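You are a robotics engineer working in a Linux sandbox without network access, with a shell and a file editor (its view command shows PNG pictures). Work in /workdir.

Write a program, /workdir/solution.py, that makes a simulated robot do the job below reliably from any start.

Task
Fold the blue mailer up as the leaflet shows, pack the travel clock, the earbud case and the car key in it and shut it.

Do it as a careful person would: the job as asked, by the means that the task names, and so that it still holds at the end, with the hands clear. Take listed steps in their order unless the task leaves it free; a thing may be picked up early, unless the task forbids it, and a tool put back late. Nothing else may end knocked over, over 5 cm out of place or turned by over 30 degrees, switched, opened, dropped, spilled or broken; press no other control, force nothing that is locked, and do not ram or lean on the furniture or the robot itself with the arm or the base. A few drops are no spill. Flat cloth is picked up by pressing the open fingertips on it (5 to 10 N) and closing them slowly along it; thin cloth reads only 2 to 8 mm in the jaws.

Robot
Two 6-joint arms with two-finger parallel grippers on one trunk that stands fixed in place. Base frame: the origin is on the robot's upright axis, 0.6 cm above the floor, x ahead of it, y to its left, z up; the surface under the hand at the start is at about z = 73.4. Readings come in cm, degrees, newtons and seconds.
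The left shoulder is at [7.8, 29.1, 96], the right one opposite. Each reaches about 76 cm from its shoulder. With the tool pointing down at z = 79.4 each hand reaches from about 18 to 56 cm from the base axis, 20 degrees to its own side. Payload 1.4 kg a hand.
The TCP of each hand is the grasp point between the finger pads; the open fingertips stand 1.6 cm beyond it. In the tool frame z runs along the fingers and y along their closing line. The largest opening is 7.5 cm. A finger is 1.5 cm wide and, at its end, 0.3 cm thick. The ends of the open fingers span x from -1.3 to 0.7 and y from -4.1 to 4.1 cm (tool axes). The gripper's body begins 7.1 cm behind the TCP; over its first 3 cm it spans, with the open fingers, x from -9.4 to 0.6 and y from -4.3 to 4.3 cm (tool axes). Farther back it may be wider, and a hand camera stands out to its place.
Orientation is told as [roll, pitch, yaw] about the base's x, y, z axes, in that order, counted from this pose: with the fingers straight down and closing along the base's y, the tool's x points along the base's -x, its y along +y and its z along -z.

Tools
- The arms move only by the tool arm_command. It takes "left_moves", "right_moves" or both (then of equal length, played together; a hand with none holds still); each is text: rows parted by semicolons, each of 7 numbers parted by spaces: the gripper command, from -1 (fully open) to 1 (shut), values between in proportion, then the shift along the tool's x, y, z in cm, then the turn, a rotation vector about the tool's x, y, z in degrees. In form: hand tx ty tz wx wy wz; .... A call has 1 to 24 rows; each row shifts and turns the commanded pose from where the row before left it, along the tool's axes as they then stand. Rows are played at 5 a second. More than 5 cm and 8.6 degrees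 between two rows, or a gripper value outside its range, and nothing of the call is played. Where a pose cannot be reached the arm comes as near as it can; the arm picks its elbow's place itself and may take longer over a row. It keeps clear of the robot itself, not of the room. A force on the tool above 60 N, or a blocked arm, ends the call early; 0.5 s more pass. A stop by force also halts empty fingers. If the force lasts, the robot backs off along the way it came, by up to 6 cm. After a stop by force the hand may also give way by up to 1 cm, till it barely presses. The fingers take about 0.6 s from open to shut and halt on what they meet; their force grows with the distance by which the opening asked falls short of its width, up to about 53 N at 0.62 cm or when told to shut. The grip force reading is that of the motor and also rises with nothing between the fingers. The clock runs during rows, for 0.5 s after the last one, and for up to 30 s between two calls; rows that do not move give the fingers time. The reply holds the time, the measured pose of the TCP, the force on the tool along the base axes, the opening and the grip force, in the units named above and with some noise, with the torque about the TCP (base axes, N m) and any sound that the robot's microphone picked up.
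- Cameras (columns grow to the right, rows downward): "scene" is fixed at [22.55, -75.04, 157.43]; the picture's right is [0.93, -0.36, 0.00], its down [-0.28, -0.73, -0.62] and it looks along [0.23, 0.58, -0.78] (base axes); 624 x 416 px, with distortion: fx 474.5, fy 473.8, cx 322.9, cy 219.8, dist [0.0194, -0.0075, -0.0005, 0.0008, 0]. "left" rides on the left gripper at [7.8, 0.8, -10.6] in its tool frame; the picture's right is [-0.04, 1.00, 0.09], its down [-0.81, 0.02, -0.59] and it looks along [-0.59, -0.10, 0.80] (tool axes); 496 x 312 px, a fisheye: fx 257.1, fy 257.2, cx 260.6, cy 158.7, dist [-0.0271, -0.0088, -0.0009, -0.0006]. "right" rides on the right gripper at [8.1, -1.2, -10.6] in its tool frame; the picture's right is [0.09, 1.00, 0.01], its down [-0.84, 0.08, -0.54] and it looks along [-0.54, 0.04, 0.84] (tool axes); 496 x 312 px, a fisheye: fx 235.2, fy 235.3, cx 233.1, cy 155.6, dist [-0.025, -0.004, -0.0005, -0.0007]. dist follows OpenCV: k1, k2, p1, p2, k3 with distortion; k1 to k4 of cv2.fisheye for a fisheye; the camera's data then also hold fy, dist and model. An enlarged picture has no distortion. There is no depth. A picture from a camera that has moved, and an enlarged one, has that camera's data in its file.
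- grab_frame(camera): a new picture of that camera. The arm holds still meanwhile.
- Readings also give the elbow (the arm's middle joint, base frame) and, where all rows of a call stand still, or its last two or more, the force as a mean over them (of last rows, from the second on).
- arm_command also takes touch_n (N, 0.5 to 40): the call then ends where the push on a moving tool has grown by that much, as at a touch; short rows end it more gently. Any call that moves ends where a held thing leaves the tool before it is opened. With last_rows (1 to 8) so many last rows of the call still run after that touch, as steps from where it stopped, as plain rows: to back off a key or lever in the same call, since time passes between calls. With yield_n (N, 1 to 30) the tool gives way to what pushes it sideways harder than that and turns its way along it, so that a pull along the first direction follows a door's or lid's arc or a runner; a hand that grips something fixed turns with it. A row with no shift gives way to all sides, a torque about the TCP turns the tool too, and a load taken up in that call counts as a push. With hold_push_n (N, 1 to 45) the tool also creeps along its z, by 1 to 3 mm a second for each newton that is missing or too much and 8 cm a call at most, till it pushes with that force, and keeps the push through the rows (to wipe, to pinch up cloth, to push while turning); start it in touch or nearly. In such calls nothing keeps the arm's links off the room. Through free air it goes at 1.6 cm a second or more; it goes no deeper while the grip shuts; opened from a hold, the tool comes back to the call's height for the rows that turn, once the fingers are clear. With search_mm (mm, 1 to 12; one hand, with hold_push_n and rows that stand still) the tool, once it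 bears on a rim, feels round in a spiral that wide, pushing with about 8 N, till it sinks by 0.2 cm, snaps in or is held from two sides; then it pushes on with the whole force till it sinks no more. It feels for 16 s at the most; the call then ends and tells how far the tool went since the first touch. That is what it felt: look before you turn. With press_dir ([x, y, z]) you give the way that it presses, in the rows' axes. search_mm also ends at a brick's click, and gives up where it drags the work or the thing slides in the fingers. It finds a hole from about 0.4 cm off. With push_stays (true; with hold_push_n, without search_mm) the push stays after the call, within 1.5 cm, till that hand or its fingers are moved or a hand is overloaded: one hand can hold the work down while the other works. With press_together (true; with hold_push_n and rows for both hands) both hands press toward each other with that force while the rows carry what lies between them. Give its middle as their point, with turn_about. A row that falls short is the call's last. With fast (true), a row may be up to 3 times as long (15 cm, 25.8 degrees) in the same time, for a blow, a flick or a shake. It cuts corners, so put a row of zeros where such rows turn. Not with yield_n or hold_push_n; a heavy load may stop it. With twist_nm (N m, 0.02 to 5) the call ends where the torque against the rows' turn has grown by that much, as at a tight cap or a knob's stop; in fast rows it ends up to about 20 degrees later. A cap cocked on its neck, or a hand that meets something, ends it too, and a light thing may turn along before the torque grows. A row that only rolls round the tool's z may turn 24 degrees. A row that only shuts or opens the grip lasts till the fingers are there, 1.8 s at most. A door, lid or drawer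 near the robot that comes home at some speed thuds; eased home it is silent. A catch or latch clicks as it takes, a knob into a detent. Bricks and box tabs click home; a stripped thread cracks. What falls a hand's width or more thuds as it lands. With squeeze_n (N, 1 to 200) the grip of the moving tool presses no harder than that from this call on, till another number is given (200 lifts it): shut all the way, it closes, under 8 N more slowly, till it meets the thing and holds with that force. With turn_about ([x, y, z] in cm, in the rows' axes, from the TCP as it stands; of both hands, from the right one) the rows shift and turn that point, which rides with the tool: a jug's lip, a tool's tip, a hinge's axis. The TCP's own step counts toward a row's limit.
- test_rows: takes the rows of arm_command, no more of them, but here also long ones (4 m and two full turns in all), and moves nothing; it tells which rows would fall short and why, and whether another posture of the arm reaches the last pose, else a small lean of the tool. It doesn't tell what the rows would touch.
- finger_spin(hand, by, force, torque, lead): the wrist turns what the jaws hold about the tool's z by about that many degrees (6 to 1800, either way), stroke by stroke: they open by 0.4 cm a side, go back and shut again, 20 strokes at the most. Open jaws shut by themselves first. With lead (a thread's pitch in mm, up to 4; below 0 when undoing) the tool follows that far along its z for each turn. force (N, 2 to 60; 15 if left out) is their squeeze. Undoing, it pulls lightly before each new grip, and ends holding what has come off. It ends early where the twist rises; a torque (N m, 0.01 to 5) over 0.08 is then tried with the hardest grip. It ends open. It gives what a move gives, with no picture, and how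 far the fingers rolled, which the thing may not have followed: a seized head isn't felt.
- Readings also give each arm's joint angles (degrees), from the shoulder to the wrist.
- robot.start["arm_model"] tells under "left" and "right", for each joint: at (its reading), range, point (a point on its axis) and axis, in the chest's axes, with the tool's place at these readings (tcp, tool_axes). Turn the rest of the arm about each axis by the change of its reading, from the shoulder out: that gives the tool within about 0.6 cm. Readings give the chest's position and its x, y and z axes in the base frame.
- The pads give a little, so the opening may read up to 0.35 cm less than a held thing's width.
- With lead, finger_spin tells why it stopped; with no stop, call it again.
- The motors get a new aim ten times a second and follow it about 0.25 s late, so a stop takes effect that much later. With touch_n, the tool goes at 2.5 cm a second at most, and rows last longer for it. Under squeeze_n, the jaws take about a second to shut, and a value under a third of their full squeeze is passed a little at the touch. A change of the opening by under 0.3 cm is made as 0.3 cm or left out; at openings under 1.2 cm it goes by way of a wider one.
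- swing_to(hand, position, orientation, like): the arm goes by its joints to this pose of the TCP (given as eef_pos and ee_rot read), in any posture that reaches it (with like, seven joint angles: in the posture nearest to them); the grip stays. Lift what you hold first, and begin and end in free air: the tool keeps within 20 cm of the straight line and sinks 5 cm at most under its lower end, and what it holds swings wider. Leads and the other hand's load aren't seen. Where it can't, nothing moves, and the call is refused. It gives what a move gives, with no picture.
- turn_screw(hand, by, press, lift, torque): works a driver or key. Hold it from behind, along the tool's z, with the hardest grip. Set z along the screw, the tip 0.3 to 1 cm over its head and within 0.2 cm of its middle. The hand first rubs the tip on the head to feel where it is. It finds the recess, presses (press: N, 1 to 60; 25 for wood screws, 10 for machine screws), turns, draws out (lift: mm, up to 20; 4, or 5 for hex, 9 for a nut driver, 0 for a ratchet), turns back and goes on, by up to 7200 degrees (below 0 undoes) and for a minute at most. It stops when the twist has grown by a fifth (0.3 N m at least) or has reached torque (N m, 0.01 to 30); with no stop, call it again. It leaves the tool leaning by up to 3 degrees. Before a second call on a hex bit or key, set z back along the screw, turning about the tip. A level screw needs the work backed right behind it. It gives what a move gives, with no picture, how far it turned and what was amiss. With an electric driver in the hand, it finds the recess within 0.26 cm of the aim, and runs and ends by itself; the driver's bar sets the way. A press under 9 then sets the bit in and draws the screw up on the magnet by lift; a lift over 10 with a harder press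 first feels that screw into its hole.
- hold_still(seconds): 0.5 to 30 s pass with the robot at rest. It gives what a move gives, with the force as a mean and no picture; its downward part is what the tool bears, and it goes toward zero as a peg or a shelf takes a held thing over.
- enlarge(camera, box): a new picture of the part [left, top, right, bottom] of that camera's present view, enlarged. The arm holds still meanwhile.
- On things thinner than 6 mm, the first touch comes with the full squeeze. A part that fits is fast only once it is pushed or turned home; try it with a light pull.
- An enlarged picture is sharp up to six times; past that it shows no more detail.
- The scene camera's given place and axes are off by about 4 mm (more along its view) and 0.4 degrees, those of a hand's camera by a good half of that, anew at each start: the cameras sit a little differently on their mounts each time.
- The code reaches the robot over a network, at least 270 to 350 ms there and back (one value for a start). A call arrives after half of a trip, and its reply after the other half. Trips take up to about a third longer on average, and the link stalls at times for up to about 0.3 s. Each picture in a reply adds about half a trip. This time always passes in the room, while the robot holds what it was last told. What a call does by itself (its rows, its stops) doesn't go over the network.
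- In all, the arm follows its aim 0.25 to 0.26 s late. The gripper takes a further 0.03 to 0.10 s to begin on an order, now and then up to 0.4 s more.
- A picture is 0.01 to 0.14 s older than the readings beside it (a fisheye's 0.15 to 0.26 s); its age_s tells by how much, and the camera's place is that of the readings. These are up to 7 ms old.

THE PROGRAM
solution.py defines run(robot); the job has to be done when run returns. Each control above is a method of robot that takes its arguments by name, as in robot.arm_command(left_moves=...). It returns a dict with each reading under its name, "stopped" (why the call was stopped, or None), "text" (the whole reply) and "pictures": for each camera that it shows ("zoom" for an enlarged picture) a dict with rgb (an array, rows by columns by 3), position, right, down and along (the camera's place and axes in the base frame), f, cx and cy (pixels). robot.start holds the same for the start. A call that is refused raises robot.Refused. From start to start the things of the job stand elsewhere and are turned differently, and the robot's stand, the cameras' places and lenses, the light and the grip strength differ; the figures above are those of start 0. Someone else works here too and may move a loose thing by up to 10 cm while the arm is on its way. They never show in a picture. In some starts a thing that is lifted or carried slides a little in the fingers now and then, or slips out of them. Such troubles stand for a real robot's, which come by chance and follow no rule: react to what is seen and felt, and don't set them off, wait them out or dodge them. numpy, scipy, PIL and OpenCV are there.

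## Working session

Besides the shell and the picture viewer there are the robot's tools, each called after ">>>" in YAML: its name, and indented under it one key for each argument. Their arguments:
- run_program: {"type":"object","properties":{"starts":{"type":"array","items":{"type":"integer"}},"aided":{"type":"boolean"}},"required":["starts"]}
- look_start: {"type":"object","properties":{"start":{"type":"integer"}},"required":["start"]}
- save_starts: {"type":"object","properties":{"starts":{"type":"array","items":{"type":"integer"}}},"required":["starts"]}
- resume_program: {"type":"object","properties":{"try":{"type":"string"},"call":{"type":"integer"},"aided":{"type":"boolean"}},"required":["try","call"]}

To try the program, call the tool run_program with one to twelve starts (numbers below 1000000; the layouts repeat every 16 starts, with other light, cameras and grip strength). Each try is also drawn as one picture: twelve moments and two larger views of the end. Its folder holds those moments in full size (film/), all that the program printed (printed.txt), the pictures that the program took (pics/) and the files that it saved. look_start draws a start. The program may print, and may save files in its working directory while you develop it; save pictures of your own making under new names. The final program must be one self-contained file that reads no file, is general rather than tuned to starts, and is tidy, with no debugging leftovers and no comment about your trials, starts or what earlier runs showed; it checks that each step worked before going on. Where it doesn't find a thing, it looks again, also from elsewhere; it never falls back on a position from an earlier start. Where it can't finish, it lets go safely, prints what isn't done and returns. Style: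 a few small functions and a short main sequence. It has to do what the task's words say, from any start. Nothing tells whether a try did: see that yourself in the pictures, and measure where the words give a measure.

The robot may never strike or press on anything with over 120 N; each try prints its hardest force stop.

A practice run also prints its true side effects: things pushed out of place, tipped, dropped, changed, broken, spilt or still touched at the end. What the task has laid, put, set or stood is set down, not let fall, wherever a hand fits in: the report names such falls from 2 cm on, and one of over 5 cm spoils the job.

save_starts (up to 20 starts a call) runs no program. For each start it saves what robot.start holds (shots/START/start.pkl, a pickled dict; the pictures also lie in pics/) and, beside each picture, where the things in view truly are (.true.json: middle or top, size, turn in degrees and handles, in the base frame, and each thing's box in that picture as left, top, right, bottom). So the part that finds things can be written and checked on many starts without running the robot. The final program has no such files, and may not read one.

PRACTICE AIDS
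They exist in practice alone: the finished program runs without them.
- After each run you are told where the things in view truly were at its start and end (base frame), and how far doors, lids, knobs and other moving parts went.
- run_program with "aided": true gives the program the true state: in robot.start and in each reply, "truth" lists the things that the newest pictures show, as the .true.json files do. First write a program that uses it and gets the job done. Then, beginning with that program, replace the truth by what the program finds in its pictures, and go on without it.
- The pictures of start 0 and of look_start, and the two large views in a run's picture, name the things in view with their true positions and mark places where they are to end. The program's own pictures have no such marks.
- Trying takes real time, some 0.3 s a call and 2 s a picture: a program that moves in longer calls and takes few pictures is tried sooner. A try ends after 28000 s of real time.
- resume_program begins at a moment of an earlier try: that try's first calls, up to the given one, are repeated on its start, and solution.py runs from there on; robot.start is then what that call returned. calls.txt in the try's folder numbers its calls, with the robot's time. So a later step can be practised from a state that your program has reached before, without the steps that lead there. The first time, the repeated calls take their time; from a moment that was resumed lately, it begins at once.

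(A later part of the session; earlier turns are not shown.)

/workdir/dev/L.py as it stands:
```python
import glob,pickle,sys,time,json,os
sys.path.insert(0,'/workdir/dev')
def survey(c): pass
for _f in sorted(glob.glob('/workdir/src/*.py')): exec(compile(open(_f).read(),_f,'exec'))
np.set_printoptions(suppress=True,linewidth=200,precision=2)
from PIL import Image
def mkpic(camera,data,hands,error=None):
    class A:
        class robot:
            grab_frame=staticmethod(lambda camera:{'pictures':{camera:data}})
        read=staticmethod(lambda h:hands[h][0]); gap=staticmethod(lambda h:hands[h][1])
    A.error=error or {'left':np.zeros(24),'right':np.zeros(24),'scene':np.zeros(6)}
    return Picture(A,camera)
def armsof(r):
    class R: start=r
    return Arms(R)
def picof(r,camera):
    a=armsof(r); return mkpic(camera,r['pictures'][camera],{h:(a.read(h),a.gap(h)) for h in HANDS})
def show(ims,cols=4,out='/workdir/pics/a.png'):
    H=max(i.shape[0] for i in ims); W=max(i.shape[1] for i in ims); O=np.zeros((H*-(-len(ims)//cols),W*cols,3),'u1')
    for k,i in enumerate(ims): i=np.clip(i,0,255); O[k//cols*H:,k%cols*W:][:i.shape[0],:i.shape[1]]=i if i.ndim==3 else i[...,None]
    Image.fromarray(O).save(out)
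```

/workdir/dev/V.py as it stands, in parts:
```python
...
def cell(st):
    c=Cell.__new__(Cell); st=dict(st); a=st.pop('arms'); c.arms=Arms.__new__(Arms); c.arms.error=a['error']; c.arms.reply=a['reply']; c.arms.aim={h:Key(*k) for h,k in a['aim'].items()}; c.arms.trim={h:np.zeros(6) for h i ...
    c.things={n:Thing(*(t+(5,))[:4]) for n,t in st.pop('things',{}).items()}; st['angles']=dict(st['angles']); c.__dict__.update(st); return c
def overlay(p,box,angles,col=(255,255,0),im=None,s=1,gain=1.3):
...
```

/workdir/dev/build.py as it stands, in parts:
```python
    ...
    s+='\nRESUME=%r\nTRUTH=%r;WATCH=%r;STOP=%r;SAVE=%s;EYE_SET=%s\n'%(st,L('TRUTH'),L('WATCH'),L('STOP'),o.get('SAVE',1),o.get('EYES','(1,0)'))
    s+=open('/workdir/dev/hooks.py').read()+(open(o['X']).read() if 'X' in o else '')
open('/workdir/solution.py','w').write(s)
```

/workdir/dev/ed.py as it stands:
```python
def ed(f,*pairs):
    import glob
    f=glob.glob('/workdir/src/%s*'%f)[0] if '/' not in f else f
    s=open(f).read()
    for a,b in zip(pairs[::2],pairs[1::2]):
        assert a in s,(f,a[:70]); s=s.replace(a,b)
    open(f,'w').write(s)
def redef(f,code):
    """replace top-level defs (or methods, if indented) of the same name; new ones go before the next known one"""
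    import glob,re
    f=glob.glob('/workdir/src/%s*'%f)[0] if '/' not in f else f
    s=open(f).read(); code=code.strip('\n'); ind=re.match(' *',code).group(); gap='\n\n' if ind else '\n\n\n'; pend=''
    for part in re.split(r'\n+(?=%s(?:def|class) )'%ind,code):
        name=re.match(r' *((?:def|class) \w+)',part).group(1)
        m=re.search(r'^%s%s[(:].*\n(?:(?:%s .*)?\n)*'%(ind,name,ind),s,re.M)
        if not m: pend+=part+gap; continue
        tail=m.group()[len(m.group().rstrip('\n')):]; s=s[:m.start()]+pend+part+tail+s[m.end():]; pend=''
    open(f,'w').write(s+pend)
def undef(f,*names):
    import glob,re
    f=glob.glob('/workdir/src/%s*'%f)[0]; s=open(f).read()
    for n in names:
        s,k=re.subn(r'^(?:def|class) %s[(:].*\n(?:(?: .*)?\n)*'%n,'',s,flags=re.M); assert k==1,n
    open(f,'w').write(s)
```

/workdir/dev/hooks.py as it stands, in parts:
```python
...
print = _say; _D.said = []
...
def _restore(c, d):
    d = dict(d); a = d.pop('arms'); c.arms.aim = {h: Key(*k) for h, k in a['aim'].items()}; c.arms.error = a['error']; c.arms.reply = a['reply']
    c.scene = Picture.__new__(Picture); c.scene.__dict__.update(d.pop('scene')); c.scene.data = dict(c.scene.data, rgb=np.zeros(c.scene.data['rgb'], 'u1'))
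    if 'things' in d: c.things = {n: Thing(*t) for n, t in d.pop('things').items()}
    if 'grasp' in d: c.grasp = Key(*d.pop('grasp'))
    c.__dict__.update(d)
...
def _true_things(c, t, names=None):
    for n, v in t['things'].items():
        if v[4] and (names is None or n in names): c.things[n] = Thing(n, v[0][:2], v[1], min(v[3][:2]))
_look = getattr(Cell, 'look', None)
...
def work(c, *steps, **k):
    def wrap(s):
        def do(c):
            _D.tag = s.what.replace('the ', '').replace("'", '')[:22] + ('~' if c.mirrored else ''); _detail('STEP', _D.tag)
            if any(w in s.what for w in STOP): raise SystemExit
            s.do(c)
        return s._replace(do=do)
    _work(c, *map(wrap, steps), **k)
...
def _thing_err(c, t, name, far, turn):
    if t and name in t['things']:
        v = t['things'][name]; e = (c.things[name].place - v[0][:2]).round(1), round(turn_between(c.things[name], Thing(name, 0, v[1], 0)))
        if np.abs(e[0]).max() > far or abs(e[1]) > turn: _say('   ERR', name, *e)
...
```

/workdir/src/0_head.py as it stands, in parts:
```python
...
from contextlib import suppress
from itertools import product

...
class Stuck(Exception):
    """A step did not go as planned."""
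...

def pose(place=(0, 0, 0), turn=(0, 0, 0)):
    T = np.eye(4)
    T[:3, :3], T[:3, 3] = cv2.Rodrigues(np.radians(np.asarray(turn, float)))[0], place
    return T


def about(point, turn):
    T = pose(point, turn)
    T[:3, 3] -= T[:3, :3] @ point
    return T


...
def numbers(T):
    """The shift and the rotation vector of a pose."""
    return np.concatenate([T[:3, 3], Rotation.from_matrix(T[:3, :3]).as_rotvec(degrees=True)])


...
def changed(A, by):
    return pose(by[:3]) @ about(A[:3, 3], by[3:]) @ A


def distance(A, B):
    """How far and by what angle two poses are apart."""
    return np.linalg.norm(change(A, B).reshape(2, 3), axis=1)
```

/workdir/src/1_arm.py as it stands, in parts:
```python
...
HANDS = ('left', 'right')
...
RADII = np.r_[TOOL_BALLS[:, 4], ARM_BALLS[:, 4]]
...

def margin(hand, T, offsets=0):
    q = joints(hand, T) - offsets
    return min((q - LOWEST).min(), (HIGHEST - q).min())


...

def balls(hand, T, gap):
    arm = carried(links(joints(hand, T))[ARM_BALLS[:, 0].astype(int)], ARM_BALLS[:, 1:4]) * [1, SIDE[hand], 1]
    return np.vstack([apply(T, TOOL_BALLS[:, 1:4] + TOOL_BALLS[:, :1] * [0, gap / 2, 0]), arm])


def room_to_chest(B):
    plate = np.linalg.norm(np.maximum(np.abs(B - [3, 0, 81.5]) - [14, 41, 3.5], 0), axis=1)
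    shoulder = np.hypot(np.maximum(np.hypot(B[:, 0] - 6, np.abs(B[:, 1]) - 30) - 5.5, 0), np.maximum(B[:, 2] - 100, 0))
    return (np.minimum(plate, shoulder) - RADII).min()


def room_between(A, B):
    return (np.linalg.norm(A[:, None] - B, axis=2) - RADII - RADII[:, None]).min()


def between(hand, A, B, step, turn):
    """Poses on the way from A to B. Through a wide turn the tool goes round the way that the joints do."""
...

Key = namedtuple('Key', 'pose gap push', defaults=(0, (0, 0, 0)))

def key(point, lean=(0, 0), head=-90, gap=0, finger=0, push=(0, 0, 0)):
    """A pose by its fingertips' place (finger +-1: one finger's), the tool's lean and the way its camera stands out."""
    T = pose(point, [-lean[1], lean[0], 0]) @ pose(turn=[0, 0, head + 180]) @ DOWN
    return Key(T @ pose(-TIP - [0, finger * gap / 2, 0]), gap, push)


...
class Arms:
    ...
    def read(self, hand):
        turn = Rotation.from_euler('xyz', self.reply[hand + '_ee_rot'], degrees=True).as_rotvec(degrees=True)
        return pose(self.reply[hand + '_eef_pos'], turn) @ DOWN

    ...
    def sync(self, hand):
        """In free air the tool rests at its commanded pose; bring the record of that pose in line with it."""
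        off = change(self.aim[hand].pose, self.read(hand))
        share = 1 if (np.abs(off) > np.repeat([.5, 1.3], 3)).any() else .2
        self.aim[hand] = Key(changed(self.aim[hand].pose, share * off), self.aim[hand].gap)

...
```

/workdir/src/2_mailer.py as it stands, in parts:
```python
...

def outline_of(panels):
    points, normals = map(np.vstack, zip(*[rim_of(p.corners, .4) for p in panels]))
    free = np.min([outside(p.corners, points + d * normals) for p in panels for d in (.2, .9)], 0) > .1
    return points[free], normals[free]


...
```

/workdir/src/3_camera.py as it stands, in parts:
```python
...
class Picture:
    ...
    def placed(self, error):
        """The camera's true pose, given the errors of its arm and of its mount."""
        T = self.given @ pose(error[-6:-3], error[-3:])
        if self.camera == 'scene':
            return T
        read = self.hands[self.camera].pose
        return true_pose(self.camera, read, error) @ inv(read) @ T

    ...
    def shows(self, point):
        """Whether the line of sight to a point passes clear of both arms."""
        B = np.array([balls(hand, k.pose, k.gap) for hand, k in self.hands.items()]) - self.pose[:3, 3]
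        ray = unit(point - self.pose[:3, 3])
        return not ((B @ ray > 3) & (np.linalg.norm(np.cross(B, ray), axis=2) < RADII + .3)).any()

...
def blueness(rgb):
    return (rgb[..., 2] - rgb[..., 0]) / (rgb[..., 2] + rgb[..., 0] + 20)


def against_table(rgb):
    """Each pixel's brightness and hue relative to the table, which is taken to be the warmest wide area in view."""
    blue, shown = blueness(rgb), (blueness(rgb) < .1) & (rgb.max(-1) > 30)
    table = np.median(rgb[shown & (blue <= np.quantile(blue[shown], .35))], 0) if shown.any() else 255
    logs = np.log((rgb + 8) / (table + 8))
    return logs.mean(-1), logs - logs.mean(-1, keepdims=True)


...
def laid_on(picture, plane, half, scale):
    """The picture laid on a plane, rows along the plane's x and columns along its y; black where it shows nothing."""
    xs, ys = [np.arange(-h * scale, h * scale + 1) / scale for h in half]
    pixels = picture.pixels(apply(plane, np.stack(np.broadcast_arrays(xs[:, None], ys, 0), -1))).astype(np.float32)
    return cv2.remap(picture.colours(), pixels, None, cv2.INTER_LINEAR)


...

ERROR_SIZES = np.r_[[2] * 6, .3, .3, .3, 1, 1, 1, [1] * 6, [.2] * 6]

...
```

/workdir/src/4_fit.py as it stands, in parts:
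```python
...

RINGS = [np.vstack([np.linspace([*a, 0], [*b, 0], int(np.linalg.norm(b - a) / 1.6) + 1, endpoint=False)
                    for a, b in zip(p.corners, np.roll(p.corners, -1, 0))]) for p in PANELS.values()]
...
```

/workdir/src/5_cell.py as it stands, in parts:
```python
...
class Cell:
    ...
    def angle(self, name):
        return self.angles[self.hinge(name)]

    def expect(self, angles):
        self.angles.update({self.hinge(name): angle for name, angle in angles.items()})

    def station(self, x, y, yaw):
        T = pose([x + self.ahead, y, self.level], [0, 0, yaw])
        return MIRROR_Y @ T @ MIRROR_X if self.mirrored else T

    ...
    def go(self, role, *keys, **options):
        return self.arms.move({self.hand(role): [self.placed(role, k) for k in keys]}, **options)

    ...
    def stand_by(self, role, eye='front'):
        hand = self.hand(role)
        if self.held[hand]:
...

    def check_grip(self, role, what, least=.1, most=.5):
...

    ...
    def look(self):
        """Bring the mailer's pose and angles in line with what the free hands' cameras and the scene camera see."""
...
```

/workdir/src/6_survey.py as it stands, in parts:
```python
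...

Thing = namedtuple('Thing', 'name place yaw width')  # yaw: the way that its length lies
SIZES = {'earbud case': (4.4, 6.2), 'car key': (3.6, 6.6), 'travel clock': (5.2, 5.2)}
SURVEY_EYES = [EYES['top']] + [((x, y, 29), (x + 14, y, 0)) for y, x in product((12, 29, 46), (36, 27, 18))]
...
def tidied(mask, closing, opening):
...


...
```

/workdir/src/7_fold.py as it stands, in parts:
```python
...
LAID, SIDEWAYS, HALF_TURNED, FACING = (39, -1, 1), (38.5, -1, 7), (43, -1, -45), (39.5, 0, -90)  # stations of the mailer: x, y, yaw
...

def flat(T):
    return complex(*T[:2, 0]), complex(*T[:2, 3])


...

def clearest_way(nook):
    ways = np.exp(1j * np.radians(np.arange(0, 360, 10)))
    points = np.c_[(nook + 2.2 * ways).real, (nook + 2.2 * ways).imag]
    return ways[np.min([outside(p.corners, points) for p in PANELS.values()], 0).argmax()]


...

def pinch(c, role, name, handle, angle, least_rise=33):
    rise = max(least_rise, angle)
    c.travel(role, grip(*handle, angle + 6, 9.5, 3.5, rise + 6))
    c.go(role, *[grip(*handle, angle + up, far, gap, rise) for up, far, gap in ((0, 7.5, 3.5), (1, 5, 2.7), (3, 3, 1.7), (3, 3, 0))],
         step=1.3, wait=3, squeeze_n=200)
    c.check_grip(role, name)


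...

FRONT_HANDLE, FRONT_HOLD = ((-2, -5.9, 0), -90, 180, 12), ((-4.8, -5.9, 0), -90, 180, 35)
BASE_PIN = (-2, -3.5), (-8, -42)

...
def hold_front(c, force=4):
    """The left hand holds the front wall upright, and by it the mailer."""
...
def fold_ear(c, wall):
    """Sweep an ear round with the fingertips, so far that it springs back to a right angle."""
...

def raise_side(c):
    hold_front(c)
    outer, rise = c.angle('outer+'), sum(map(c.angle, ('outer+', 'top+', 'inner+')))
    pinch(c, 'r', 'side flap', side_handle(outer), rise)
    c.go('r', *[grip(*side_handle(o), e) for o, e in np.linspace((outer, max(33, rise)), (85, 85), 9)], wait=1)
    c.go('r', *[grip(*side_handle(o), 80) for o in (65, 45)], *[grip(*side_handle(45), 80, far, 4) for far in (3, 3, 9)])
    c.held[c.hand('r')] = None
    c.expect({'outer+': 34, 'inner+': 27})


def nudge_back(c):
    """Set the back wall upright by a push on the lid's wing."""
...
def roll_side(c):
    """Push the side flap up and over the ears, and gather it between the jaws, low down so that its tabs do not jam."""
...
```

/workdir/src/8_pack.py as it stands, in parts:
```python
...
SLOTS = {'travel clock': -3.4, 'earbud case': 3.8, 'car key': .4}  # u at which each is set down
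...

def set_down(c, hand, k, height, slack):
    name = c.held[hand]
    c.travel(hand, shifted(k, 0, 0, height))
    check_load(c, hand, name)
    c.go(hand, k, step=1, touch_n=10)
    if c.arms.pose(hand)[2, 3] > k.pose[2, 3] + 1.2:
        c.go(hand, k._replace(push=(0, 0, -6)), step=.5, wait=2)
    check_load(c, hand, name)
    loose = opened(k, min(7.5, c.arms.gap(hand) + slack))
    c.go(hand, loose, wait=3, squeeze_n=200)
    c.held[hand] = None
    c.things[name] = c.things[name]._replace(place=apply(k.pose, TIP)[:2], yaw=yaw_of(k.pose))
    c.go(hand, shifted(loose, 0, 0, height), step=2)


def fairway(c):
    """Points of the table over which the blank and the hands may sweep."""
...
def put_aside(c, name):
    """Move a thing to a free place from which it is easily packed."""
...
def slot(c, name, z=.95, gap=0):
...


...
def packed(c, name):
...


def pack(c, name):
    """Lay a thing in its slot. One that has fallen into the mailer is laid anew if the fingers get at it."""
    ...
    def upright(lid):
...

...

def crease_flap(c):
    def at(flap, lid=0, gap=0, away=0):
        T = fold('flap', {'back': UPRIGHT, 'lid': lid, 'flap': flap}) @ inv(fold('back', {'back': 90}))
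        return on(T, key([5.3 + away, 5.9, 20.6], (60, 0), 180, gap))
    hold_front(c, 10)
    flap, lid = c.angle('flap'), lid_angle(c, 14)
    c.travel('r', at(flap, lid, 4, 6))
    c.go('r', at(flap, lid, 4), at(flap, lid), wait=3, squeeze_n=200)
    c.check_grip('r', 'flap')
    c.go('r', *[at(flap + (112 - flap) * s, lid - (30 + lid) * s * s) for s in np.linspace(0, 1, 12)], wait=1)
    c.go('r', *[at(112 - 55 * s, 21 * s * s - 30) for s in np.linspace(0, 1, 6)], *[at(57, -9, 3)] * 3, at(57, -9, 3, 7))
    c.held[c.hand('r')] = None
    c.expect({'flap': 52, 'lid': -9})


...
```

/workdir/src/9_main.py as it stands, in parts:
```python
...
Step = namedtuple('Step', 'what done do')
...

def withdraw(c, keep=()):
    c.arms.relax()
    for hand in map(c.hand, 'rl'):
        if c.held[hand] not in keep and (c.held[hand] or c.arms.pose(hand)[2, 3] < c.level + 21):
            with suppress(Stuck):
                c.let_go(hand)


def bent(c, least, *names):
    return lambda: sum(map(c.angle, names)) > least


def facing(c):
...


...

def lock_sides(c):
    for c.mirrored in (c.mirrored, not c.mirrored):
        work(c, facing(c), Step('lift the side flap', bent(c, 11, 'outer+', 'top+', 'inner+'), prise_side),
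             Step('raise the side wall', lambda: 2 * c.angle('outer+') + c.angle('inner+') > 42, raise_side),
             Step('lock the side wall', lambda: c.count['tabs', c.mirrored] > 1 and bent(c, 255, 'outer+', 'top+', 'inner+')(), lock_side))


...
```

```bash
cd /workdir/src; awk 'length>125 {print substr(FILENAME,1,1)":"FNR":"$0}' *.py
```

```text
1:20:                       [(-.3, 0, 1, .6), (-1.2, .3, -.5, 1.3), (-2, .7, -2.8, 2), (-2, 1.3, -5.3, 2.2), (-6.5, 1.3, -5.5, 2.4)]]
1:204:        todo = [{h: rows[min(i, len(rows) - 1)] for h, rows in plans.items()} for i in range(max(map(len, plans.values())) + wait)]
1:226:            rows += [{h: Key(changed(last[h].pose, change(last[h].pose, k.pose) * (i + 1) / count), k.gap) for h, k in row.items()}
2:15:              'flap': Panel('lid', (0, 23.67), (1, 0), both([(8.26, 23.67), (8.26, 27.3), (7.97, 28.35), (7.1, 29.18), (6.05, 29.43)]))}
2:17:    wing = [(8.69, 12.54), (9.6, 12.67), (10.6, 13.08), (11.7, 13.95), (13, 15.45), (14.14, 17.38), (14.14, 21.15), (8.69, 23.03)]
3:109:        drop = (blue[:, 5:-11] - blue[:, 11:-5]) * (blue[:, :-16] > .1) * (blue[:, 16:] < .04) * (red[:, 16:] > .85 * green[:, :-16])
3:135:        return np.r_[np.ravel([weights @ numbers(inv(M @ camera) @ p.placed(error[p.camera])) for p, camera, weights in sights]),
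4:9:SWINGS = {'front': (0, 105), 'back': (0, 110), 'lid': (-35, 95), 'flap': (-10, 115), 'front ear': (-60, 120), 'back ear': (-90, 120),
4:43:        edges *= cv2.dilate(np.uint8(blue > .15), near) * cv2.erode(cv2.medianBlur(np.uint8(~hidden), 7), near) / (np.abs(edges) + .12)
4:48:        """A state's panel frames, outline points, eyes as each panel sees them, and for each picture its outline and silhouette."""
4:68:        total = sum(cv2.mean(blue, card)[0] * cv2.countNonZero(card) for blue, card in zip(self.blue, cards)) / self.SCALE ** 2
4:72:        (u, v, z), (eye_u, eye_v, eye_z) = middles.transpose(2, 0, 1)[:, :, None], np.float32(eyes).transpose(2, 0, 1)[..., None]
4:76:        columns, rows = np.int32(np.clip((pixels + pixels[:, FOLLOWER]) / 2 + .5, 0, 2 * self.HALF * self.SCALE)).transpose(2, 0, 1)
4:105:        chains = [(a, b) for a, b in (('back', 'lid'), ('lid', 'flap'), ('outer+', 'inner+'), ('outer-', 'inner-')) if b in loose(state)]
4:106:        return climb(merit, state, slides + [10 * axis[h] for h in loose(state)] + [10 * (axis[a] - 1.6 * axis[b]) for a, b in chains], sizes)
4:111:        starts.append(max((slid(expected + by @ np.array(slides)) for by in product((-10, 0, 10), repeat=3)), key=evidence.score))
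5:71:        if not self.held[other] and room_between(balls(hand, *k[:2]), balls(other, self.arms.pose(other), 7.5)) < 4 and make_way:
5:92:            via = changed(straight[self.random.integers(len(straight))], spread * self.random.normal([0, 0, .3, 0, 0, 0], [.6] * 3 + [1] * 3))
5:168:        if len(keys) < count and (np.abs(pixels - [.5, .25]) < [.42, .25]).all(1).mean() > .55 - attempt / 8000 and c.ease(hand, k) > 1.5:
6:25:    masks = [('travel clock', tidied(mask, 7, 7)) for mask in ((redder > .33) | grey & (light > 0), (redder > .25) | (light > .3))]
6:26:    masks += [('car key', tidied(mask, 7, 15)) for mask in (grey & (light < -.22), grey & (light < -.1), (redder < .3) & (light < -.5))]
6:34:            fits = off.min() > -1.1 and off.max() < 1.2 + np.linalg.norm(slant) < 2.7 and cv2.contourArea(outline) > .75 * np.prod(sides) * scale ** 2
6:50:    parts = [part for part in cv2.findContours(mask, cv2.RETR_EXTERNAL, cv2.CHAIN_APPROX_SIMPLE)[0] if cv2.contourArea(part) > 400]
6:66:        groups = [[b for b in found if b.name == name and np.linalg.norm(a.place - b.place) < 1.5] for a in found if a.name == name]
6:71:            c.things[name] = min(group, key=lambda a: sum(abs(turn_between(a, b)) / 20 + np.linalg.norm(a.place - b.place) for b in group))
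7:3:LAID, SIDEWAYS, HALF_TURNED, FACING = (39, -1, 1), (38.5, -1, 7), (43, -1, -45), (39.5, 0, -90)  # stations of the mailer: x, y, yaw
7:28:    """(nook, the fingertip's track, the blank's pose after it) for the pushes that, with one more, get nearest to the station."""
7:36:        trouble += 99 * ((np.hypot(tips.real - 6, np.abs(tips.imag) - 30) > 60) | (tips.real < 24) | (on_table(c, tips) < 3)).any(1)
7:43:        yield nooks[i], tips[i], pose([next_shifts[i].real, next_shifts[i].imag, c.level], [0, 0, np.angle(next_turns[i], deg=True)])
7:51:        path = [(entry, 5, (0, 0, 0)), (entry, 1, (0, 0, 0)), (entry, -.15, (0, 0, -3))] + [(p, -.15, (*3 * w, -3)) for p, w in zip(track, ways)]
7:54:            keys = [key([*p, c.level + z], lean * unit([6, 30 * SIDE[hand]] - entry), head, push=push) for p, z, push in path]
7:99:    c.go(role, *[at(length + .5, -.15, 0, -7)] * 2, *[at(length, -.15, *-f) for f in np.linspace((6, 7), (push, 5), 5)], step=.5, wait=1)
7:115:    c.go(role, *[grip(*handle, angle + up, far, gap, rise) for up, far, gap in ((0, 7.5, 3.5), (1, 5, 2.7), (3, 3, 1.7), (3, 3, 0))],
7:164:    c.go('l', *[grip(*flap_handle(b), 33 + .47 * b)._replace(push=[0, *(1.3 * cs(b + 90) + np.interp(b, [30, 90], [5, 2]) * cs(b))])
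7:175:        return key(spot('back', [angle], -2, 11.5, -.3) + [0, off, .4 * off], (-5, np.interp(angle, [55, 135], [62, 12])), 180,
7:185:    c.go('r', *[key([*BASE_PIN[0], z], (-8, 0), 180) for z in (1.4, 1.4, 1.4, 8)])  # a slanting fingertip could hook the card
7:192:    c.go('r', *[shifted(grip(*FRONT_HANDLE, a), 0, 0, .3) for a in (*np.linspace(max(33, c.angle('front')), 105, 12), 105, 90, 75, 60)])
7:221:                'front': [(0, 15, -28, -160), (45, 30, -20, -130), (90, 30, -15, -135), (120, 30, 0, -165), (150, 35, 3, -170)]}
7:229:                c.go(hand, *[on(about(apply(c.box, [0, -5.9, 0]), a * c.box[:3, 0]), c.grasp) for a in np.linspace(0, 32, 5)])
7:241:        c.go('l', *[grip(*FRONT_HOLD, a)._replace(push=(0, 0, -4)) for a in np.linspace(max(60, c.angle('front')), 90, 5)], wait=1)
7:258:        return key(spot(name, [np.clip(c.angle(wall), 80, 88), angle], 13.9, 8.9 * way, -.5) + [u + away, v * way, .6 * away], lean, head)
7:312:             *[on_inner(outer + (90 - outer) * s, 0, inner, 3 - .8 * s, 55 - 35 * s, 4.5 * s * s) for s in np.linspace(0, 1, 7)])
7:313:        c.go('r', *[on_inner(90, 78 * s, inner + (57 - inner) * min(1, 2 * s), 2.2 + 2.2 * s, 20 - 26 * s, 4.5) for s in np.linspace(0, 1, 10)])
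7:318:    c.go('r', *[key([u, -.5, z], (lean, -28), -90, 10.05 - u, 1) for u, z, lean in np.linspace((6.1, 1.4, -4), (9, 1.7, 0), 10)], step=.4, wait=1)
8:11:    return sorted(((c.ease(hand, k, shifted(k, 0, 0, 8), drawn_back(k, 7)), hand, k) for hand, k in options), key=lambda option: -option[0])
8:85:        options = [(min(2, ease) - lean / 50, hand, k, lean) for lean in (0, 15, -15, 30) for ease, hand, k in grasps(c, thing, lean) if ease > 0]
8:93:                best.append((min(merit, ease) + min(free[i], 3) / 2 - np.linalg.norm(places[i] - thing.place) / 60, hand, k, down))
8:119:    """The best grasp for packing a thing: (merit, hand, key). In the mailer the hand fits only about as it does at a slot."""
9:40:        work(c, Step('move the %s out of the way' % name, lambda: fairway(c).query(c.things[name].place)[0] > 7, lambda c: put_aside(c, name)), tries=8)
9:53:    return [Step('fold the %s ear' % wall, bent(c, 65, wall + ' ear+'), lambda c, wall=wall: fold_ear(c, wall)) for wall in ('back', 'front')]
9:65:             Step('lock the side wall', lambda: c.count['tabs', c.mirrored] > 1 and bent(c, 255, 'outer+', 'top+', 'inner+')(), lock_side))
9:69:    work(c, facing(c), *[Step('pack the ' + name, lambda name=name: packed(c, name), lambda c, name=name: pack(c, name)) for name in SLOTS], tries=8)
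9:82:          ('raise the front and back walls', raise_walls), ('fold the ears in', fold_ears), ('lock the side walls', lock_sides),
```

```bash
cd /workdir; cp -r src src_bak_13; cd dev; python3 - <<'E'
from ed import *
def doc(f,sig,text): ed(f,sig+'\n',sig+'\n    """%s"""\n'%text)
doc('0_','def pose(place=(0, 0, 0), turn=(0, 0, 0)):','A pose from a place and a rotation vector.')
doc('0_','def about(point, turn):','A turn about a point.')
doc('1_','def room_to_chest(B):',"How far an arm's balls stay from the robot's chest and shoulders.")
doc('1_','def balls(hand, T, gap):',"The centres of the balls that fill an arm when its tool is at T.")
doc('1_','def margin(hand, T, offsets=0):',"How many degrees the joints stay within their limits.")
doc('2_','def outline_of(panels):',"Points along the cut edge of the flat blank, each with its outward normal.")
doc('7_','def clearest_way(nook):',"The way from a nook that leads farthest from the card.")
doc('7_','def pinch(c, role, name, handle, angle, least_rise=33):',"Take a raised panel between the jaws.")
doc('7_','def raise_side(c):',"Crease the side wall by pulling its flap upright.")
doc('7_','def flat(T):',"A level pose as a turn and a shift in complex numbers.")
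doc('8_','def set_down(c, hand, k, height, slack):',"Lower the held thing till it rests, and open the jaws by the slack.")
doc('8_','def crease_flap(c):',"Take the lid's flap between the jaws and bend it forward.")
doc('9_','def withdraw(c, keep=()):',"Let go of all but what is to be kept, and draw the hands away from the work.")
doc('9_','def bent(c, least, *names):',"A test of whether the named hinges are bent by more than this in all.")
ed('1_',"Key = namedtuple(","# A pose of the tool with the jaws' opening and the force with which the fingertip is to press.\nKey = namedtuple(")
ed('3_',"""        drop = (blue[:, 5:-11] - blue[:, 11:-5]) * (blue[:, :-16] > .1) * (blue[:, 16:] < .04) * (red[:, 16:] > .85 * green[:, :-16])
""","""        card_to_table = (blue[:, :-16] > .1) & (blue[:, 16:] < .04) & (red[:, 16:] > .85 * green[:, :-16])
        drop = (blue[:, 5:-11] - blue[:, 11:-5]) * card_to_table
""","ERROR_SIZES =","# Usual sizes of an arm's errors: joint offsets, joint sag, the shoulder's shift and turn, the camera mount's.\nERROR_SIZES =")
ed('4_',"""        edges *= cv2.dilate(np.uint8(blue > .15), near) * cv2.erode(cv2.medianBlur(np.uint8(~hidden), 7), near) / (np.abs(edges) + .12)
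""","""        on_card = cv2.dilate(np.uint8(blue > .15), near) * cv2.erode(cv2.medianBlur(np.uint8(~hidden), 7), near)
        edges *= on_card / (np.abs(edges) + .12)
""","A state's panel frames, outline points, eyes as each panel sees them, and for each picture its outline and silhouette.","A state's panel frames and rim points, the eyes in those frames, and each picture's rims and silhouette.",
"RINGS = [","# Points round each panel; for each point its panel and the next point; and which quarter centimetres a panel covers.\nRINGS = [")
redef('5_','''
    def free_way(self, hand, k):
        """The stops on a way to a key through free air: the straight way if it is clear, else a detour."""
        other, start = HANDS[hand == 'left'], self.arms.pose(hand)
        neighbour = balls(other, self.arms.pose(other), self.arms.gap(other))
        card = cKDTree([[0, 0, 0]] if self.box is None else self.card())

        def room(T):
            B = balls(hand, T, max(k.gap, self.arms.gap(hand)))
            return min(room_to_chest(B), room_between(B, neighbour), (card.query(B)[0] - RADII).min(),
                       (B[:, 2] - RADII).min() - self.level - 1.5, 66 + self.ahead - (B[:, 0] + RADII).max(),
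                       margin(hand, T, self.arms.error[hand][:6]) / 3 + 2)

        def lack(stops):
            worst = 0
            for T in (T for A, B in zip([start] + stops, stops) for T in between(hand, A, B, 3, 12)):
                wanted = min(2.5, *(free + .2 * distance(T, end) @ [1, .2] for end, free in ends)) - .4
                if (worst := max(worst, wanted - room(T))) >= least:
                    break
            return worst
        ends, way, least = [(T, room(T)) for T in (start, k.pose)], None, 2
        straight = between(hand, start, k.pose, 3, 12)
        for scatter in np.arange(150) ** .6:
            via = changed(straight[self.random.integers(len(straight))],
                          scatter * self.random.normal([0, 0, .3, 0, 0, 0], [.6] * 3 + [1] * 3))
            stops = [via, k.pose] if scatter else [k.pose]
            if least > 0 and (short := lack(stops)) < least:
                way, least = stops, short
        if way is None:
            raise Stuck('no free way for the %s hand' % hand)
        return way

    def travel(self, role, k, make_way=True):
        """Go to a key through free air. The other hand first steps aside if it is in the way."""
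        hand, k = self.hand(role), self.placed(role, k)
        other = HANDS[hand == 'left']
        if make_way and not self.held[other] and room_between(balls(hand, *k[:2]), balls(other, self.arms.pose(other), 7.5)) < 4:
            self.stand_by(other, 'far')
        self.go(hand, *[Key(T, k.gap) for T in self.free_way(hand, k)], step=4.5, wait=1)
        self.arms.sync(hand)
''')
ed('5_',"""        if make_way and not self.held[other] and room_between(balls(hand, *k[:2]), balls(other, self.arms.pose(other), 7.5)) < 4:
""","""        room = room_between(balls(hand, k.pose, k.gap), balls(other, self.arms.pose(other), 7.5))
        if room < 4 and make_way and not self.held[other]:
""","""        if len(keys) < count and (np.abs(pixels - [.5, .25]) < [.42, .25]).all(1).mean() > .55 - attempt / 8000 and""",
"""        in_view = (np.abs(pixels - [.5, .25]) < [.42, .25]).all(1).mean()
        if len(keys) < count and in_view > .55 - attempt / 8000 and""")
redef('6_','''
def colour_masks(rgb):
    """(name, mask) for what may be the red clock with its white dial, the black key or the pink case."""
    (light, hue), red = against_table(rgb), redness(rgb)
    redder, cooler = hue[..., 0] - hue[..., 1] - light / 3, hue[..., 2] - hue[..., 0]
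    grey = (cooler > .12) & (red < 1.22) & (blueness(rgb) < .13)
    for mask in ((redder > .33) | grey & (light > 0), (redder > .25) | (light > .3)):
        yield 'travel clock', tidied(mask, 7, 7)
    for mask in (grey & (light < -.22), grey & (light < -.1), (redder < .3) & (light < -.5)):
        yield 'car key', tidied(mask, 7, 15)
    for least, pink in (*product((-.3, -.6), (.06, .04, .09)), (.12, .015)):
        yield 'earbud case', tidied((hue[..., 1] < -pink) & (light > least) & (red > 1.1), 3, 13)


def coloured_like(name, colours):
    pale, red = np.quantile(redness(colours), [.3, .85])
    dial = red > 1.45 * pale
    return blueness(colours).mean() < .13 and (dial or red > 1.9 if name == 'travel clock' else not dial)


def things_in(picture, level, middle, half, scale=8):
    """The things that a picture shows near a place, told by their colour and size."""
    rgb, eye = laid_on(picture, pose([*middle, level + 1.1]), half, scale), picture.pose[:3, 3] - [0, 0, level]
    unseen, found = cv2.dilate(np.uint8(rgb.max(2) == 0), np.ones((9, 9))) > 0, []
    for name, mask in colour_masks(rgb):
        for outline in cv2.findContours(mask, cv2.RETR_EXTERNAL, cv2.CHAIN_APPROX_NONE)[0]:
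            centre, sides, yaw = cv2.minAreaRect(np.float32(outline[:, 0, ::-1] / scale + middle - half))
            off, slant = np.sort(sides) - SIZES[name], (centre - eye[:2]) / eye[2]
            sized = off.min() > -1.1 and off.max() < 1.2 + np.linalg.norm(slant) < 2.7
            solid = cv2.contourArea(outline) > .75 * np.prod(sides) * scale ** 2
            new = all(np.linalg.norm(t.place - centre) > 2.5 for t in found)
            if sized and solid and new and picture.shows([*centre, level]):
                within = cv2.drawContours(0 * mask, [outline], 0, 1, -1) > 0
                if not unseen[within].any() and coloured_like(name, rgb[within], np.ptp(sides) < .6):
                    rise = .5 * (name == 'earbud case')  # only its top is light enough to count
                    found.append(Thing(name, centre - rise * slant, yaw + 90 * (sides[1] > sides[0])))
    return found
''')
ed('6_','''def coloured_like(name, colours):
    pale, red = np.quantile(redness(colours), [.3, .85])
    dial = red > 1.45 * pale
    return blueness(colours).mean() < .13 and (dial or red > 1.9 if name == 'travel clock' else not dial)''','''def coloured_like(name, colours, square):
    """Whether a patch can be the named thing. The clock shows its dial or, lying face down, a deep red square."""
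    pale, red = np.quantile(redness(colours), [.3, .85])
    clock = red > 1.45 * pale or red > 1.8 and square
    return blueness(colours).mean() < .13 and clock == (name == 'travel clock')''',"'name place yaw width')","'name place yaw')",
"SIZES = {'earbud case': (4.4, 6.2), 'car key': (3.6, 6.6), 'travel clock': (5.2, 5.2)}","SIZES = {'earbud case': (4.4, 6.2), 'car key': (3.6, 6.6), 'travel clock': (5.2, 5.2)}  # width and length, roughly")
ed('3_','def against_table(rgb):','def redness(rgb):\n    return (rgb[..., 0] + 8) / (rgb[..., 1] + 8)\n\n\ndef against_table(rgb):')
ed('7_',"LAID, SIDEWAYS, HALF_TURNED, FACING = (39, -1, 1), (38.5, -1, 7), (43, -1, -45), (39.5, 0, -90)  # stations of the mailer: x, y, yaw",
"# Stations (x, y, yaw) to which the mailer is slid, as both arms reach it best there.\nLAID, SIDEWAYS, HALF_TURNED, FACING = (39, -1, 1), (38.5, -1, 7), (43, -1, -45), (39.5, 0, -90)",
"(nook, the fingertip's track, the blank's pose after it) for the pushes that, with one more, get nearest to the station.","(nook, the fingertip's track, the blank's pose after it) for the pushes that lead soonest to the station.",
"    c.go('r', *[key([*BASE_PIN[0], z], (-8, 0), 180) for z in (1.4, 1.4, 1.4, 8)])  # a slanting fingertip could hook the card",
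"    # The tool is set upright before it rises, as a slanting fingertip could hook the card.\n    c.go('r', *[key([*BASE_PIN[0], z], (-8, 0), 180) for z in (1.4, 1.4, 1.4, 8)])",
"FRONT_HANDLE, FRONT_HOLD =","# A handle: a point on the panel's hinge, the way that the panel lies from it, the tool's heading and its slant.\nFRONT_HANDLE, FRONT_HOLD =",
"BASE_PIN = (-2, -3.5), (-8, -42)","BASE_PIN = (-2, -3.5), (-8, -42)  # the point and the tool's lean")
redef('7_','''
def press_tabs(c):
    """Press the tabs home with the palm, while the jaws just keep them over their slots. Returns whether they clicked."""
    def palm(z, gap, force=0):
        return key([9.5, 3, z], (0, -47), -90, gap, push=(0, 0, -force))

    def clicked():
        return c.arms.heard.count('click') > 1
    hand = c.hand('r')
    c.go('r', *[key([9.5, -.5, 1.7], (0, -28), -90, 1.7)] * 3, palm(3.1, 1.7), step=1)
    for slack in (.11, .07, .17):
        if not clicked():
            c.go('r', palm(2.8, 1.7), palm(2.8, 0), wait=3, squeeze_n=200)
            c.check_grip('r', 'side wall', .4, 1.15)
            gap = min(.87, c.arms.gap(hand)) + slack
            c.go('r', *[palm(2.8, 1.6)] * 3, palm(2.8, gap), wait=4)
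            for z, force in ((1.6, 1), (1.3, 5), (1.2, 10), (1.1, 15)):
                if not clicked() and np.linalg.norm(c.arms.reply[hand + '_ft_force']) < 37:
                    c.go('r', palm(z, gap, force), step=.3, wait=1)
            c.go('r', palm(2.8, gap))
    c.go('r', *[palm(3, 3)] * 3, palm(5, 3), key([9.5, -1.5, 9], (0, -28), -90, 3))
    c.held[hand] = None
    return clicked()


def lock_side(c):
    """Roll the side wall over the ears and lock it. Without a click it has to be done a second time."""
    if c.angle('outer-') < 80:
        nudge_back(c)
        c.look()
    hold_front(c, 5)
    c.arms.heard = ''
    roll_side(c)
    c.expect({'outer+': 47, 'top+': 40, 'inner+': 70})
    c.count['tabs', c.mirrored] += 1 + press_tabs(c)
    c.expect({'outer+': 90, 'top+': 80, 'inner+': 100, 'front ear+': 90, 'back ear+': 90})
''')
ed('8_',"The best grasp for packing a thing: (merit, hand, key). In the mailer the hand fits only about as it does at a slot.","The best grasp for packing a thing: (merit, hand, key). The hand fits into the mailer only from the front.")
ed('9_','''        work(c, Step('move the %s out of the way' % name, lambda: fairway(c).query(c.things[name].place)[0] > 7, lambda c: put_aside(c, name)), tries=8)''',
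'''        work(c, Step('move the %s out of the way' % name, lambda: fairway(c).query(c.things[name].place)[0] > 7,
                     partial(put_aside, name=name)), tries=8)''',"lambda c, wall=wall: fold_ear(c, wall)","partial(fold_ear, wall=wall)",
"""    work(c, facing(c), *[Step('pack the ' + name, lambda name=name: packed(c, name), lambda c, name=name: pack(c, name)) for name in SLOTS], tries=8)""",
"""    steps = [Step('pack the ' + name, partial(packed, c, name), partial(pack, name=name)) for name in SLOTS]
    work(c, facing(c), *steps, tries=8)""",
'''def lock_sides(c):
''','''def lock_sides(c):
    rolled = bent(c, 255, 'outer+', 'top+', 'inner+')
''',"and bent(c, 255, 'outer+', 'top+', 'inner+')(),","and rolled(),")
ed('0_','from itertools','from functools import partial\nfrom itertools')
ed('/workdir/dev/hooks.py',"Thing(*t) for","Thing(*t[:3]) for","v[1], min(v[3][:2]))","v[1])","Thing(name, 0, v[1], 0)","Thing(name, 0, v[1])")
ed('/workdir/dev/V.py',"Thing(*(t+(5,))[:4])","Thing(*t[:3])")
E
grep -n "width" ../src/*.py | cut -c1-140; grep -n "ERROR_SIZES =" ../src/3*; cat > wrap.py <<'E'
import ast,glob,re
W=120
def brk(line,stack):
    """candidates: (score, index, indent)"""
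    st=list(stack); q=None; C=[]
    for i,ch in enumerate(line):
        if q:
            if ch==q: q=None
            continue
        if ch in '\'"': q=ch
        elif ch=='#': break
        elif ch in '([{': st.append(i+1)
        elif ch in ')]}': st.pop()
        elif ch==' ' and st and line[:i].strip() and i<=W:
            rest=line[i+1:]; kind=0 if re.match(r'for ',rest) else 1 if re.match(r'if ',rest) else 2 if line[i-1]==',' else 5 if re.match(r'(and|or|else|\+|-) ',rest) else None
            if kind==2 and (re.search(r'\bfor [\w, ()]*$',line[:i]) and not re.search(r' in ',line[:i][line[:i].rfind('for '):])): kind=None
            if kind is not None and i>st[-1]+8: C.append((10*len(st)+kind+(200 if st[-1]+len(rest)>W else 0)-i/60,i,st[-1]))
    return C,st
for f in sorted(glob.glob('/workdir/src/*.py')):
    s=open(f).read(); L=s.split('\n'); out=[]; stack=[]; indoc=False
    while L:
        line=L.pop(0)
        if '"""' in line or indoc or line.strip().startswith('#'):
            if line.count('"""')==1: indoc=not indoc
            if len(line)>W: print('DOC',f[13],line.strip())
            out.append(line); continue
        C,st=brk(line,stack)
        if len(line)>W:
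            if C and '  # ' not in line:
                _,i,ind=min(C); L.insert(0,' '*ind+line[i+1:]); line=line[:i]; st=brk(line,stack)[1]; print(line+'\n'+L[0])
            else: print('LEFT',f[13],line.strip())
        stack=st; out.append(line)
    n='\n'.join(out); assert ast.dump(ast.parse(n))==ast.dump(ast.parse(s))
    import sys
    if 'w' in sys.argv: open(f,'w').write(n)
E
python3 wrap.py
```

```text
../src/5_cell.py:170:    height, width = here.data['rgb'].shape[:2]
../src/5_cell.py:174:        pixels = here.pixels(outline, k.pose @ c.mounts[hand]) / [width, height]
../src/6_survey.py:4:SIZES = {'earbud case': (4.4, 6.2), 'car key': (3.6, 6.6), 'travel clock': (5.2, 5.2)}  # width and length, roughly
../src/8_pack.py:8:    """(ease, hand, key) for the ways to take a thing across its width, the easiest first."""
84:ERROR_SIZES = np.r_[[2] * 6, .3, .3, .3, 1, 1, 1, [1] * 6, [.2] * 6]
                       [(-.3, 0, 1, .6), (-1.2, .3, -.5, 1.3), (-2, .7, -2.8, 2), (-2, 1.3, -5.3, 2.2),
                        (-6.5, 1.3, -5.5, 2.4)]]
        todo = [{h: rows[min(i, len(rows) - 1)] for h, rows in plans.items()}
                for i in range(max(map(len, plans.values())) + wait)]
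            rows += [{h: Key(changed(last[h].pose, change(last[h].pose, k.pose) * (i + 1) / count), k.gap)
                      for h, k in row.items()}
              'flap': Panel('lid', (0, 23.67), (1, 0),
                            both([(8.26, 23.67), (8.26, 27.3), (7.97, 28.35), (7.1, 29.18), (6.05, 29.43)]))}
    wing = [(8.69, 12.54), (9.6, 12.67), (10.6, 13.08), (11.7, 13.95), (13, 15.45), (14.14, 17.38), (14.14, 21.15),
            (8.69, 23.03)]
DOC 3 """The camera's pose in the blank's frame from the blank's outline, and weights that tell how sure it is; or None."""
        return np.r_[np.ravel([weights @ numbers(inv(M @ camera) @ p.placed(error[p.camera]))
                               for p, camera, weights in sights]),
SWINGS = {'front': (0, 105), 'back': (0, 110), 'lid': (-35, 95), 'flap': (-10, 115), 'front ear': (-60, 120),
          'back ear': (-90, 120),
                    cv2.circle(hidden, (int(x / z), int(y / z)), int((1.3 * radius / z + .04) * far * self.SCALE), 1,
                               -1)
        total = sum(cv2.mean(blue, card)[0] * cv2.countNonZero(card)
                    for blue, card in zip(self.blue, cards)) / self.SCALE ** 2
        (u, v, z), (eye_u, eye_v,
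                    eye_z) = middles.transpose(2, 0, 1)[:, :, None], np.float32(eyes).transpose(2, 0, 1)[..., None]
        covered = (WITHIN[np.arange(len(frames))[:, None, None], cells[0],
                          cells[1]] & (z * np.sign(eye_z) < -.2)).any(0)
        columns, rows = np.int32(np.clip((pixels + pixels[:, FOLLOWER]) / 2 + .5, 0,
                                         2 * self.HALF * self.SCALE)).transpose(2, 0, 1)
        chains = [(a, b) for a, b in (('back', 'lid'), ('lid', 'flap'), ('outer+', 'inner+'), ('outer-', 'inner-'))
                  if b in loose(state)]
        return climb(merit, state, slides + [10 * axis[h] for h in loose(state)]
                     + [10 * (axis[a] - 1.6 * axis[b]) for a, b in chains], sizes)
        starts.append(max((slid(expected + by @ np.array(slides)) for by in product((-10, 0, 10), repeat=3)),
                          key=evidence.score))
            state = max([state] + [climb(merit, s, [axis[h]], [2.5]) for s in sorted(trials, key=merit)[-2:]],
                        key=merit)
LEFT 5 self.level, self.ahead = 74., 0.  # height of the card on the table; how much farther out the table makes us work
DOC 5 """A key in the base frame. Keys for 'l' and 'r' are in the mailer's frame, those for 'left' and 'right' are not."""
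            evidence, expected = Evidence(pictures, apply(self.box, [0, 3, 5]), self.level), state_of(self.box,
                                                                                                      self.angles)
    parts = [part for part in cv2.findContours(mask, cv2.RETR_EXTERNAL, cv2.CHAIN_APPROX_SIMPLE)[0]
             if cv2.contourArea(part) > 400]
    found = [t for p in pictures
             for t in things_in(p, c.level, (42, 0), (30, 66)) if on_table(c, t.place @ [1, 1j]) > 0]
        groups = [[b for b in found if b.name == name and np.linalg.norm(a.place - b.place) < 1.5]
                  for a in found if a.name == name]
            c.things[name] = min(group, key=lambda a: sum(abs(turn_between(a, b)) / 20
                                                          + np.linalg.norm(a.place - b.place) for b in group))
NOOKS = [(15.5, 6.3, 180, 270), (15.5, -6.3, 90, 180), (11.2, 12.6, 140, 260), (8.8, 23.6, 180, 255),
         (0, -11.7, 45, 90)]
        turns = np.exp(1j * np.linspace(0, length,
                                        6) / abs(nook - centre) * np.sign((np.conj(nook - centre) * way).imag))
        trouble += 99 * ((np.hypot(tips.real - 6,
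                                   np.abs(tips.imag) - 30) > 60) | (tips.real < 24) | (on_table(c, tips) < 3)).any(1)
    for i in np.argsort(trouble + .5 * miss + np.minimum(miss, np.add(after, 1))
                        + c.random.normal(0, .3, len(miss)))[:60]:
        yield nooks[i], tips[i], pose([next_shifts[i].real, next_shifts[i].imag, c.level],
                                      [0, 0, np.angle(next_turns[i], deg=True)])
        entry, *track = [np.array([p.real, p.imag])
                         for p in (tips[0] + 2.2 * flat(c.box)[0] * clearest_way(nook), *tips)]
        path = [(entry, 5, (0, 0, 0)), (entry, 1, (0, 0, 0)),
                (entry, -.15, (0, 0, -3))] + [(p, -.15, (*3 * w, -3)) for p, w in zip(track, ways)]
            keys = [key([*p, c.level + z], lean * unit([6, 30 * SIDE[hand]] - entry), head, push=push)
                    for p, z, push in path]
    c.go(role, *[at(length + .5, -.15, 0, -7)] * 2, *[at(length, -.15, *-f) for f in np.linspace((6, 7), (push, 5), 5)],
         step=.5, wait=1)
    c.go(role, *[grip(*handle, angle + up, far, gap, rise)
                 for up, far, gap in ((0, 7.5, 3.5), (1, 5, 2.7), (3, 3, 1.7), (3, 3, 0))],
    c.go('l', *[grip(*flap_handle(b),
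                     33 + .47 * b)._replace(push=[0, *(1.3 * cs(b + 90) + np.interp(b, [30, 90], [5, 2]) * cs(b))])
        return key(spot('back', [angle], -2, 11.5, -.3) + [0, off, .4 * off],
                   (-5, np.interp(angle, [55, 135], [62, 12])), 180,
    c.go('r', *[shifted(grip(*FRONT_HANDLE, a), 0, 0, .3)
                for a in (*np.linspace(max(33, c.angle('front')), 105, 12), 105, 90, 75, 60)])
EAR_POSTURES = {'back': [(-37, 60, -3, -70), (0, 60, 1, -75), (45, 50, -10, -90), (90, 38, -35, -105),
                         (130, 25, -45, -95)],
                'front': [(0, 15, -28, -160), (45, 30, -20, -130), (90, 30, -15, -135), (120, 30, 0, -165),
                          (150, 35, 3, -170)]}
                c.go(hand, *[on(about(apply(c.box, [0, -5.9, 0]), a * c.box[:3, 0]), c.grasp)
                             for a in np.linspace(0, 32, 5)])
        c.go('l', *[grip(*FRONT_HOLD, a)._replace(push=(0, 0, -4))
                    for a in np.linspace(max(60, c.angle('front')), 90, 5)], wait=1)
        return key(spot(name, [np.clip(c.angle(wall), 80, 88), angle], 13.9, 8.9 * way, -.5)
                   + [u + away, v * way, .6 * away], lean, head)
    c.go('r', *[grip(*side_handle(o), 80) for o in (65, 45)],
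         *[grip(*side_handle(45), 80, far, 4) for far in (3, 3, 9)])
             *[on_inner(outer + (90 - outer) * s, 0, inner, 3 - .8 * s, 55 - 35 * s, 4.5 * s * s)
               for s in np.linspace(0, 1, 7)])
        c.go('r', *[on_inner(90, 78 * s, inner + (57 - inner) * min(1, 2 * s), 2.2 + 2.2 * s, 20 - 26 * s, 4.5)
                    for s in np.linspace(0, 1, 10)])
        c.go('r', on_outer(outer, 58, 7.5, 1), *[on_outer(a, 58, 7) for a in np.linspace(outer, 90, 7)],
             on_outer(90, 30, 5))
    c.go('r', *[key([u, -.5, z], (lean, -28), -90, 10.05 - u, 1)
                for u, z, lean in np.linspace((6.1, 1.4, -4), (9, 1.7, 0), 10)], step=.4, wait=1)
DOC 7 """Press the tabs home with the palm, while the jaws just keep them over their slots. Returns whether they clicked."""
    options = [(hand, key([*thing.place, c.level + .6], lean * cs(head), head, 7.5))
               for hand, head in product(HANDS, heads)]
    return sorted(((c.ease(hand, k, shifted(k, 0, 0, 8), drawn_back(k, 7)), hand, k) for hand, k in options),
                  key=lambda option: -option[0])
    return cKDTree(np.vstack([apply(M, blank) for M in boxes]
                             + [apply(M, blank[blank[:, 1] < 12]) for M in turning])[:, :2])
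    free = np.min([swept.query(places)[0] - 9, on_table(c, places @ [1, 1j]) - 6,
                   cKDTree(others).query(places)[0] - 10], 0)
        options = [(min(2, ease) - lean / 50, hand, k, lean) for lean in (0, 15, -15, 30)
                   for ease, hand, k in grasps(c, thing, lean) if ease > 0]
                best.append((min(merit, ease) + min(free[i], 3) / 2 - np.linalg.norm(places[i] - thing.place) / 60,
                             hand, k, down))
        return on(upright(lid),
                  key(point, (60, 0), 180, max(0, np.interp(angle, [100, 160], [7.6, 6.3]) - point[1]), -1))
    c.go('r', *[at(112 - 55 * s, 21 * s * s - 30) for s in np.linspace(0, 1, 6)], *[at(57, -9, 3)] * 3,
         at(57, -9, 3, 7))
        c.follow('r', *[astride(a, np.interp(a, [62, 70, 78, 91], [tucked, 106, 75, 50]))
                        for a in (*range(46, 80, 4), 85)])
    return [Step('fold the %s ear' % wall, bent(c, 65, wall + ' ear+'), partial(fold_ear, wall=wall))
            for wall in ('back', 'front')]
          ('raise the front and back walls', raise_walls), ('fold the ears in', fold_ears),
          ('lock the side walls', lock_sides),
```

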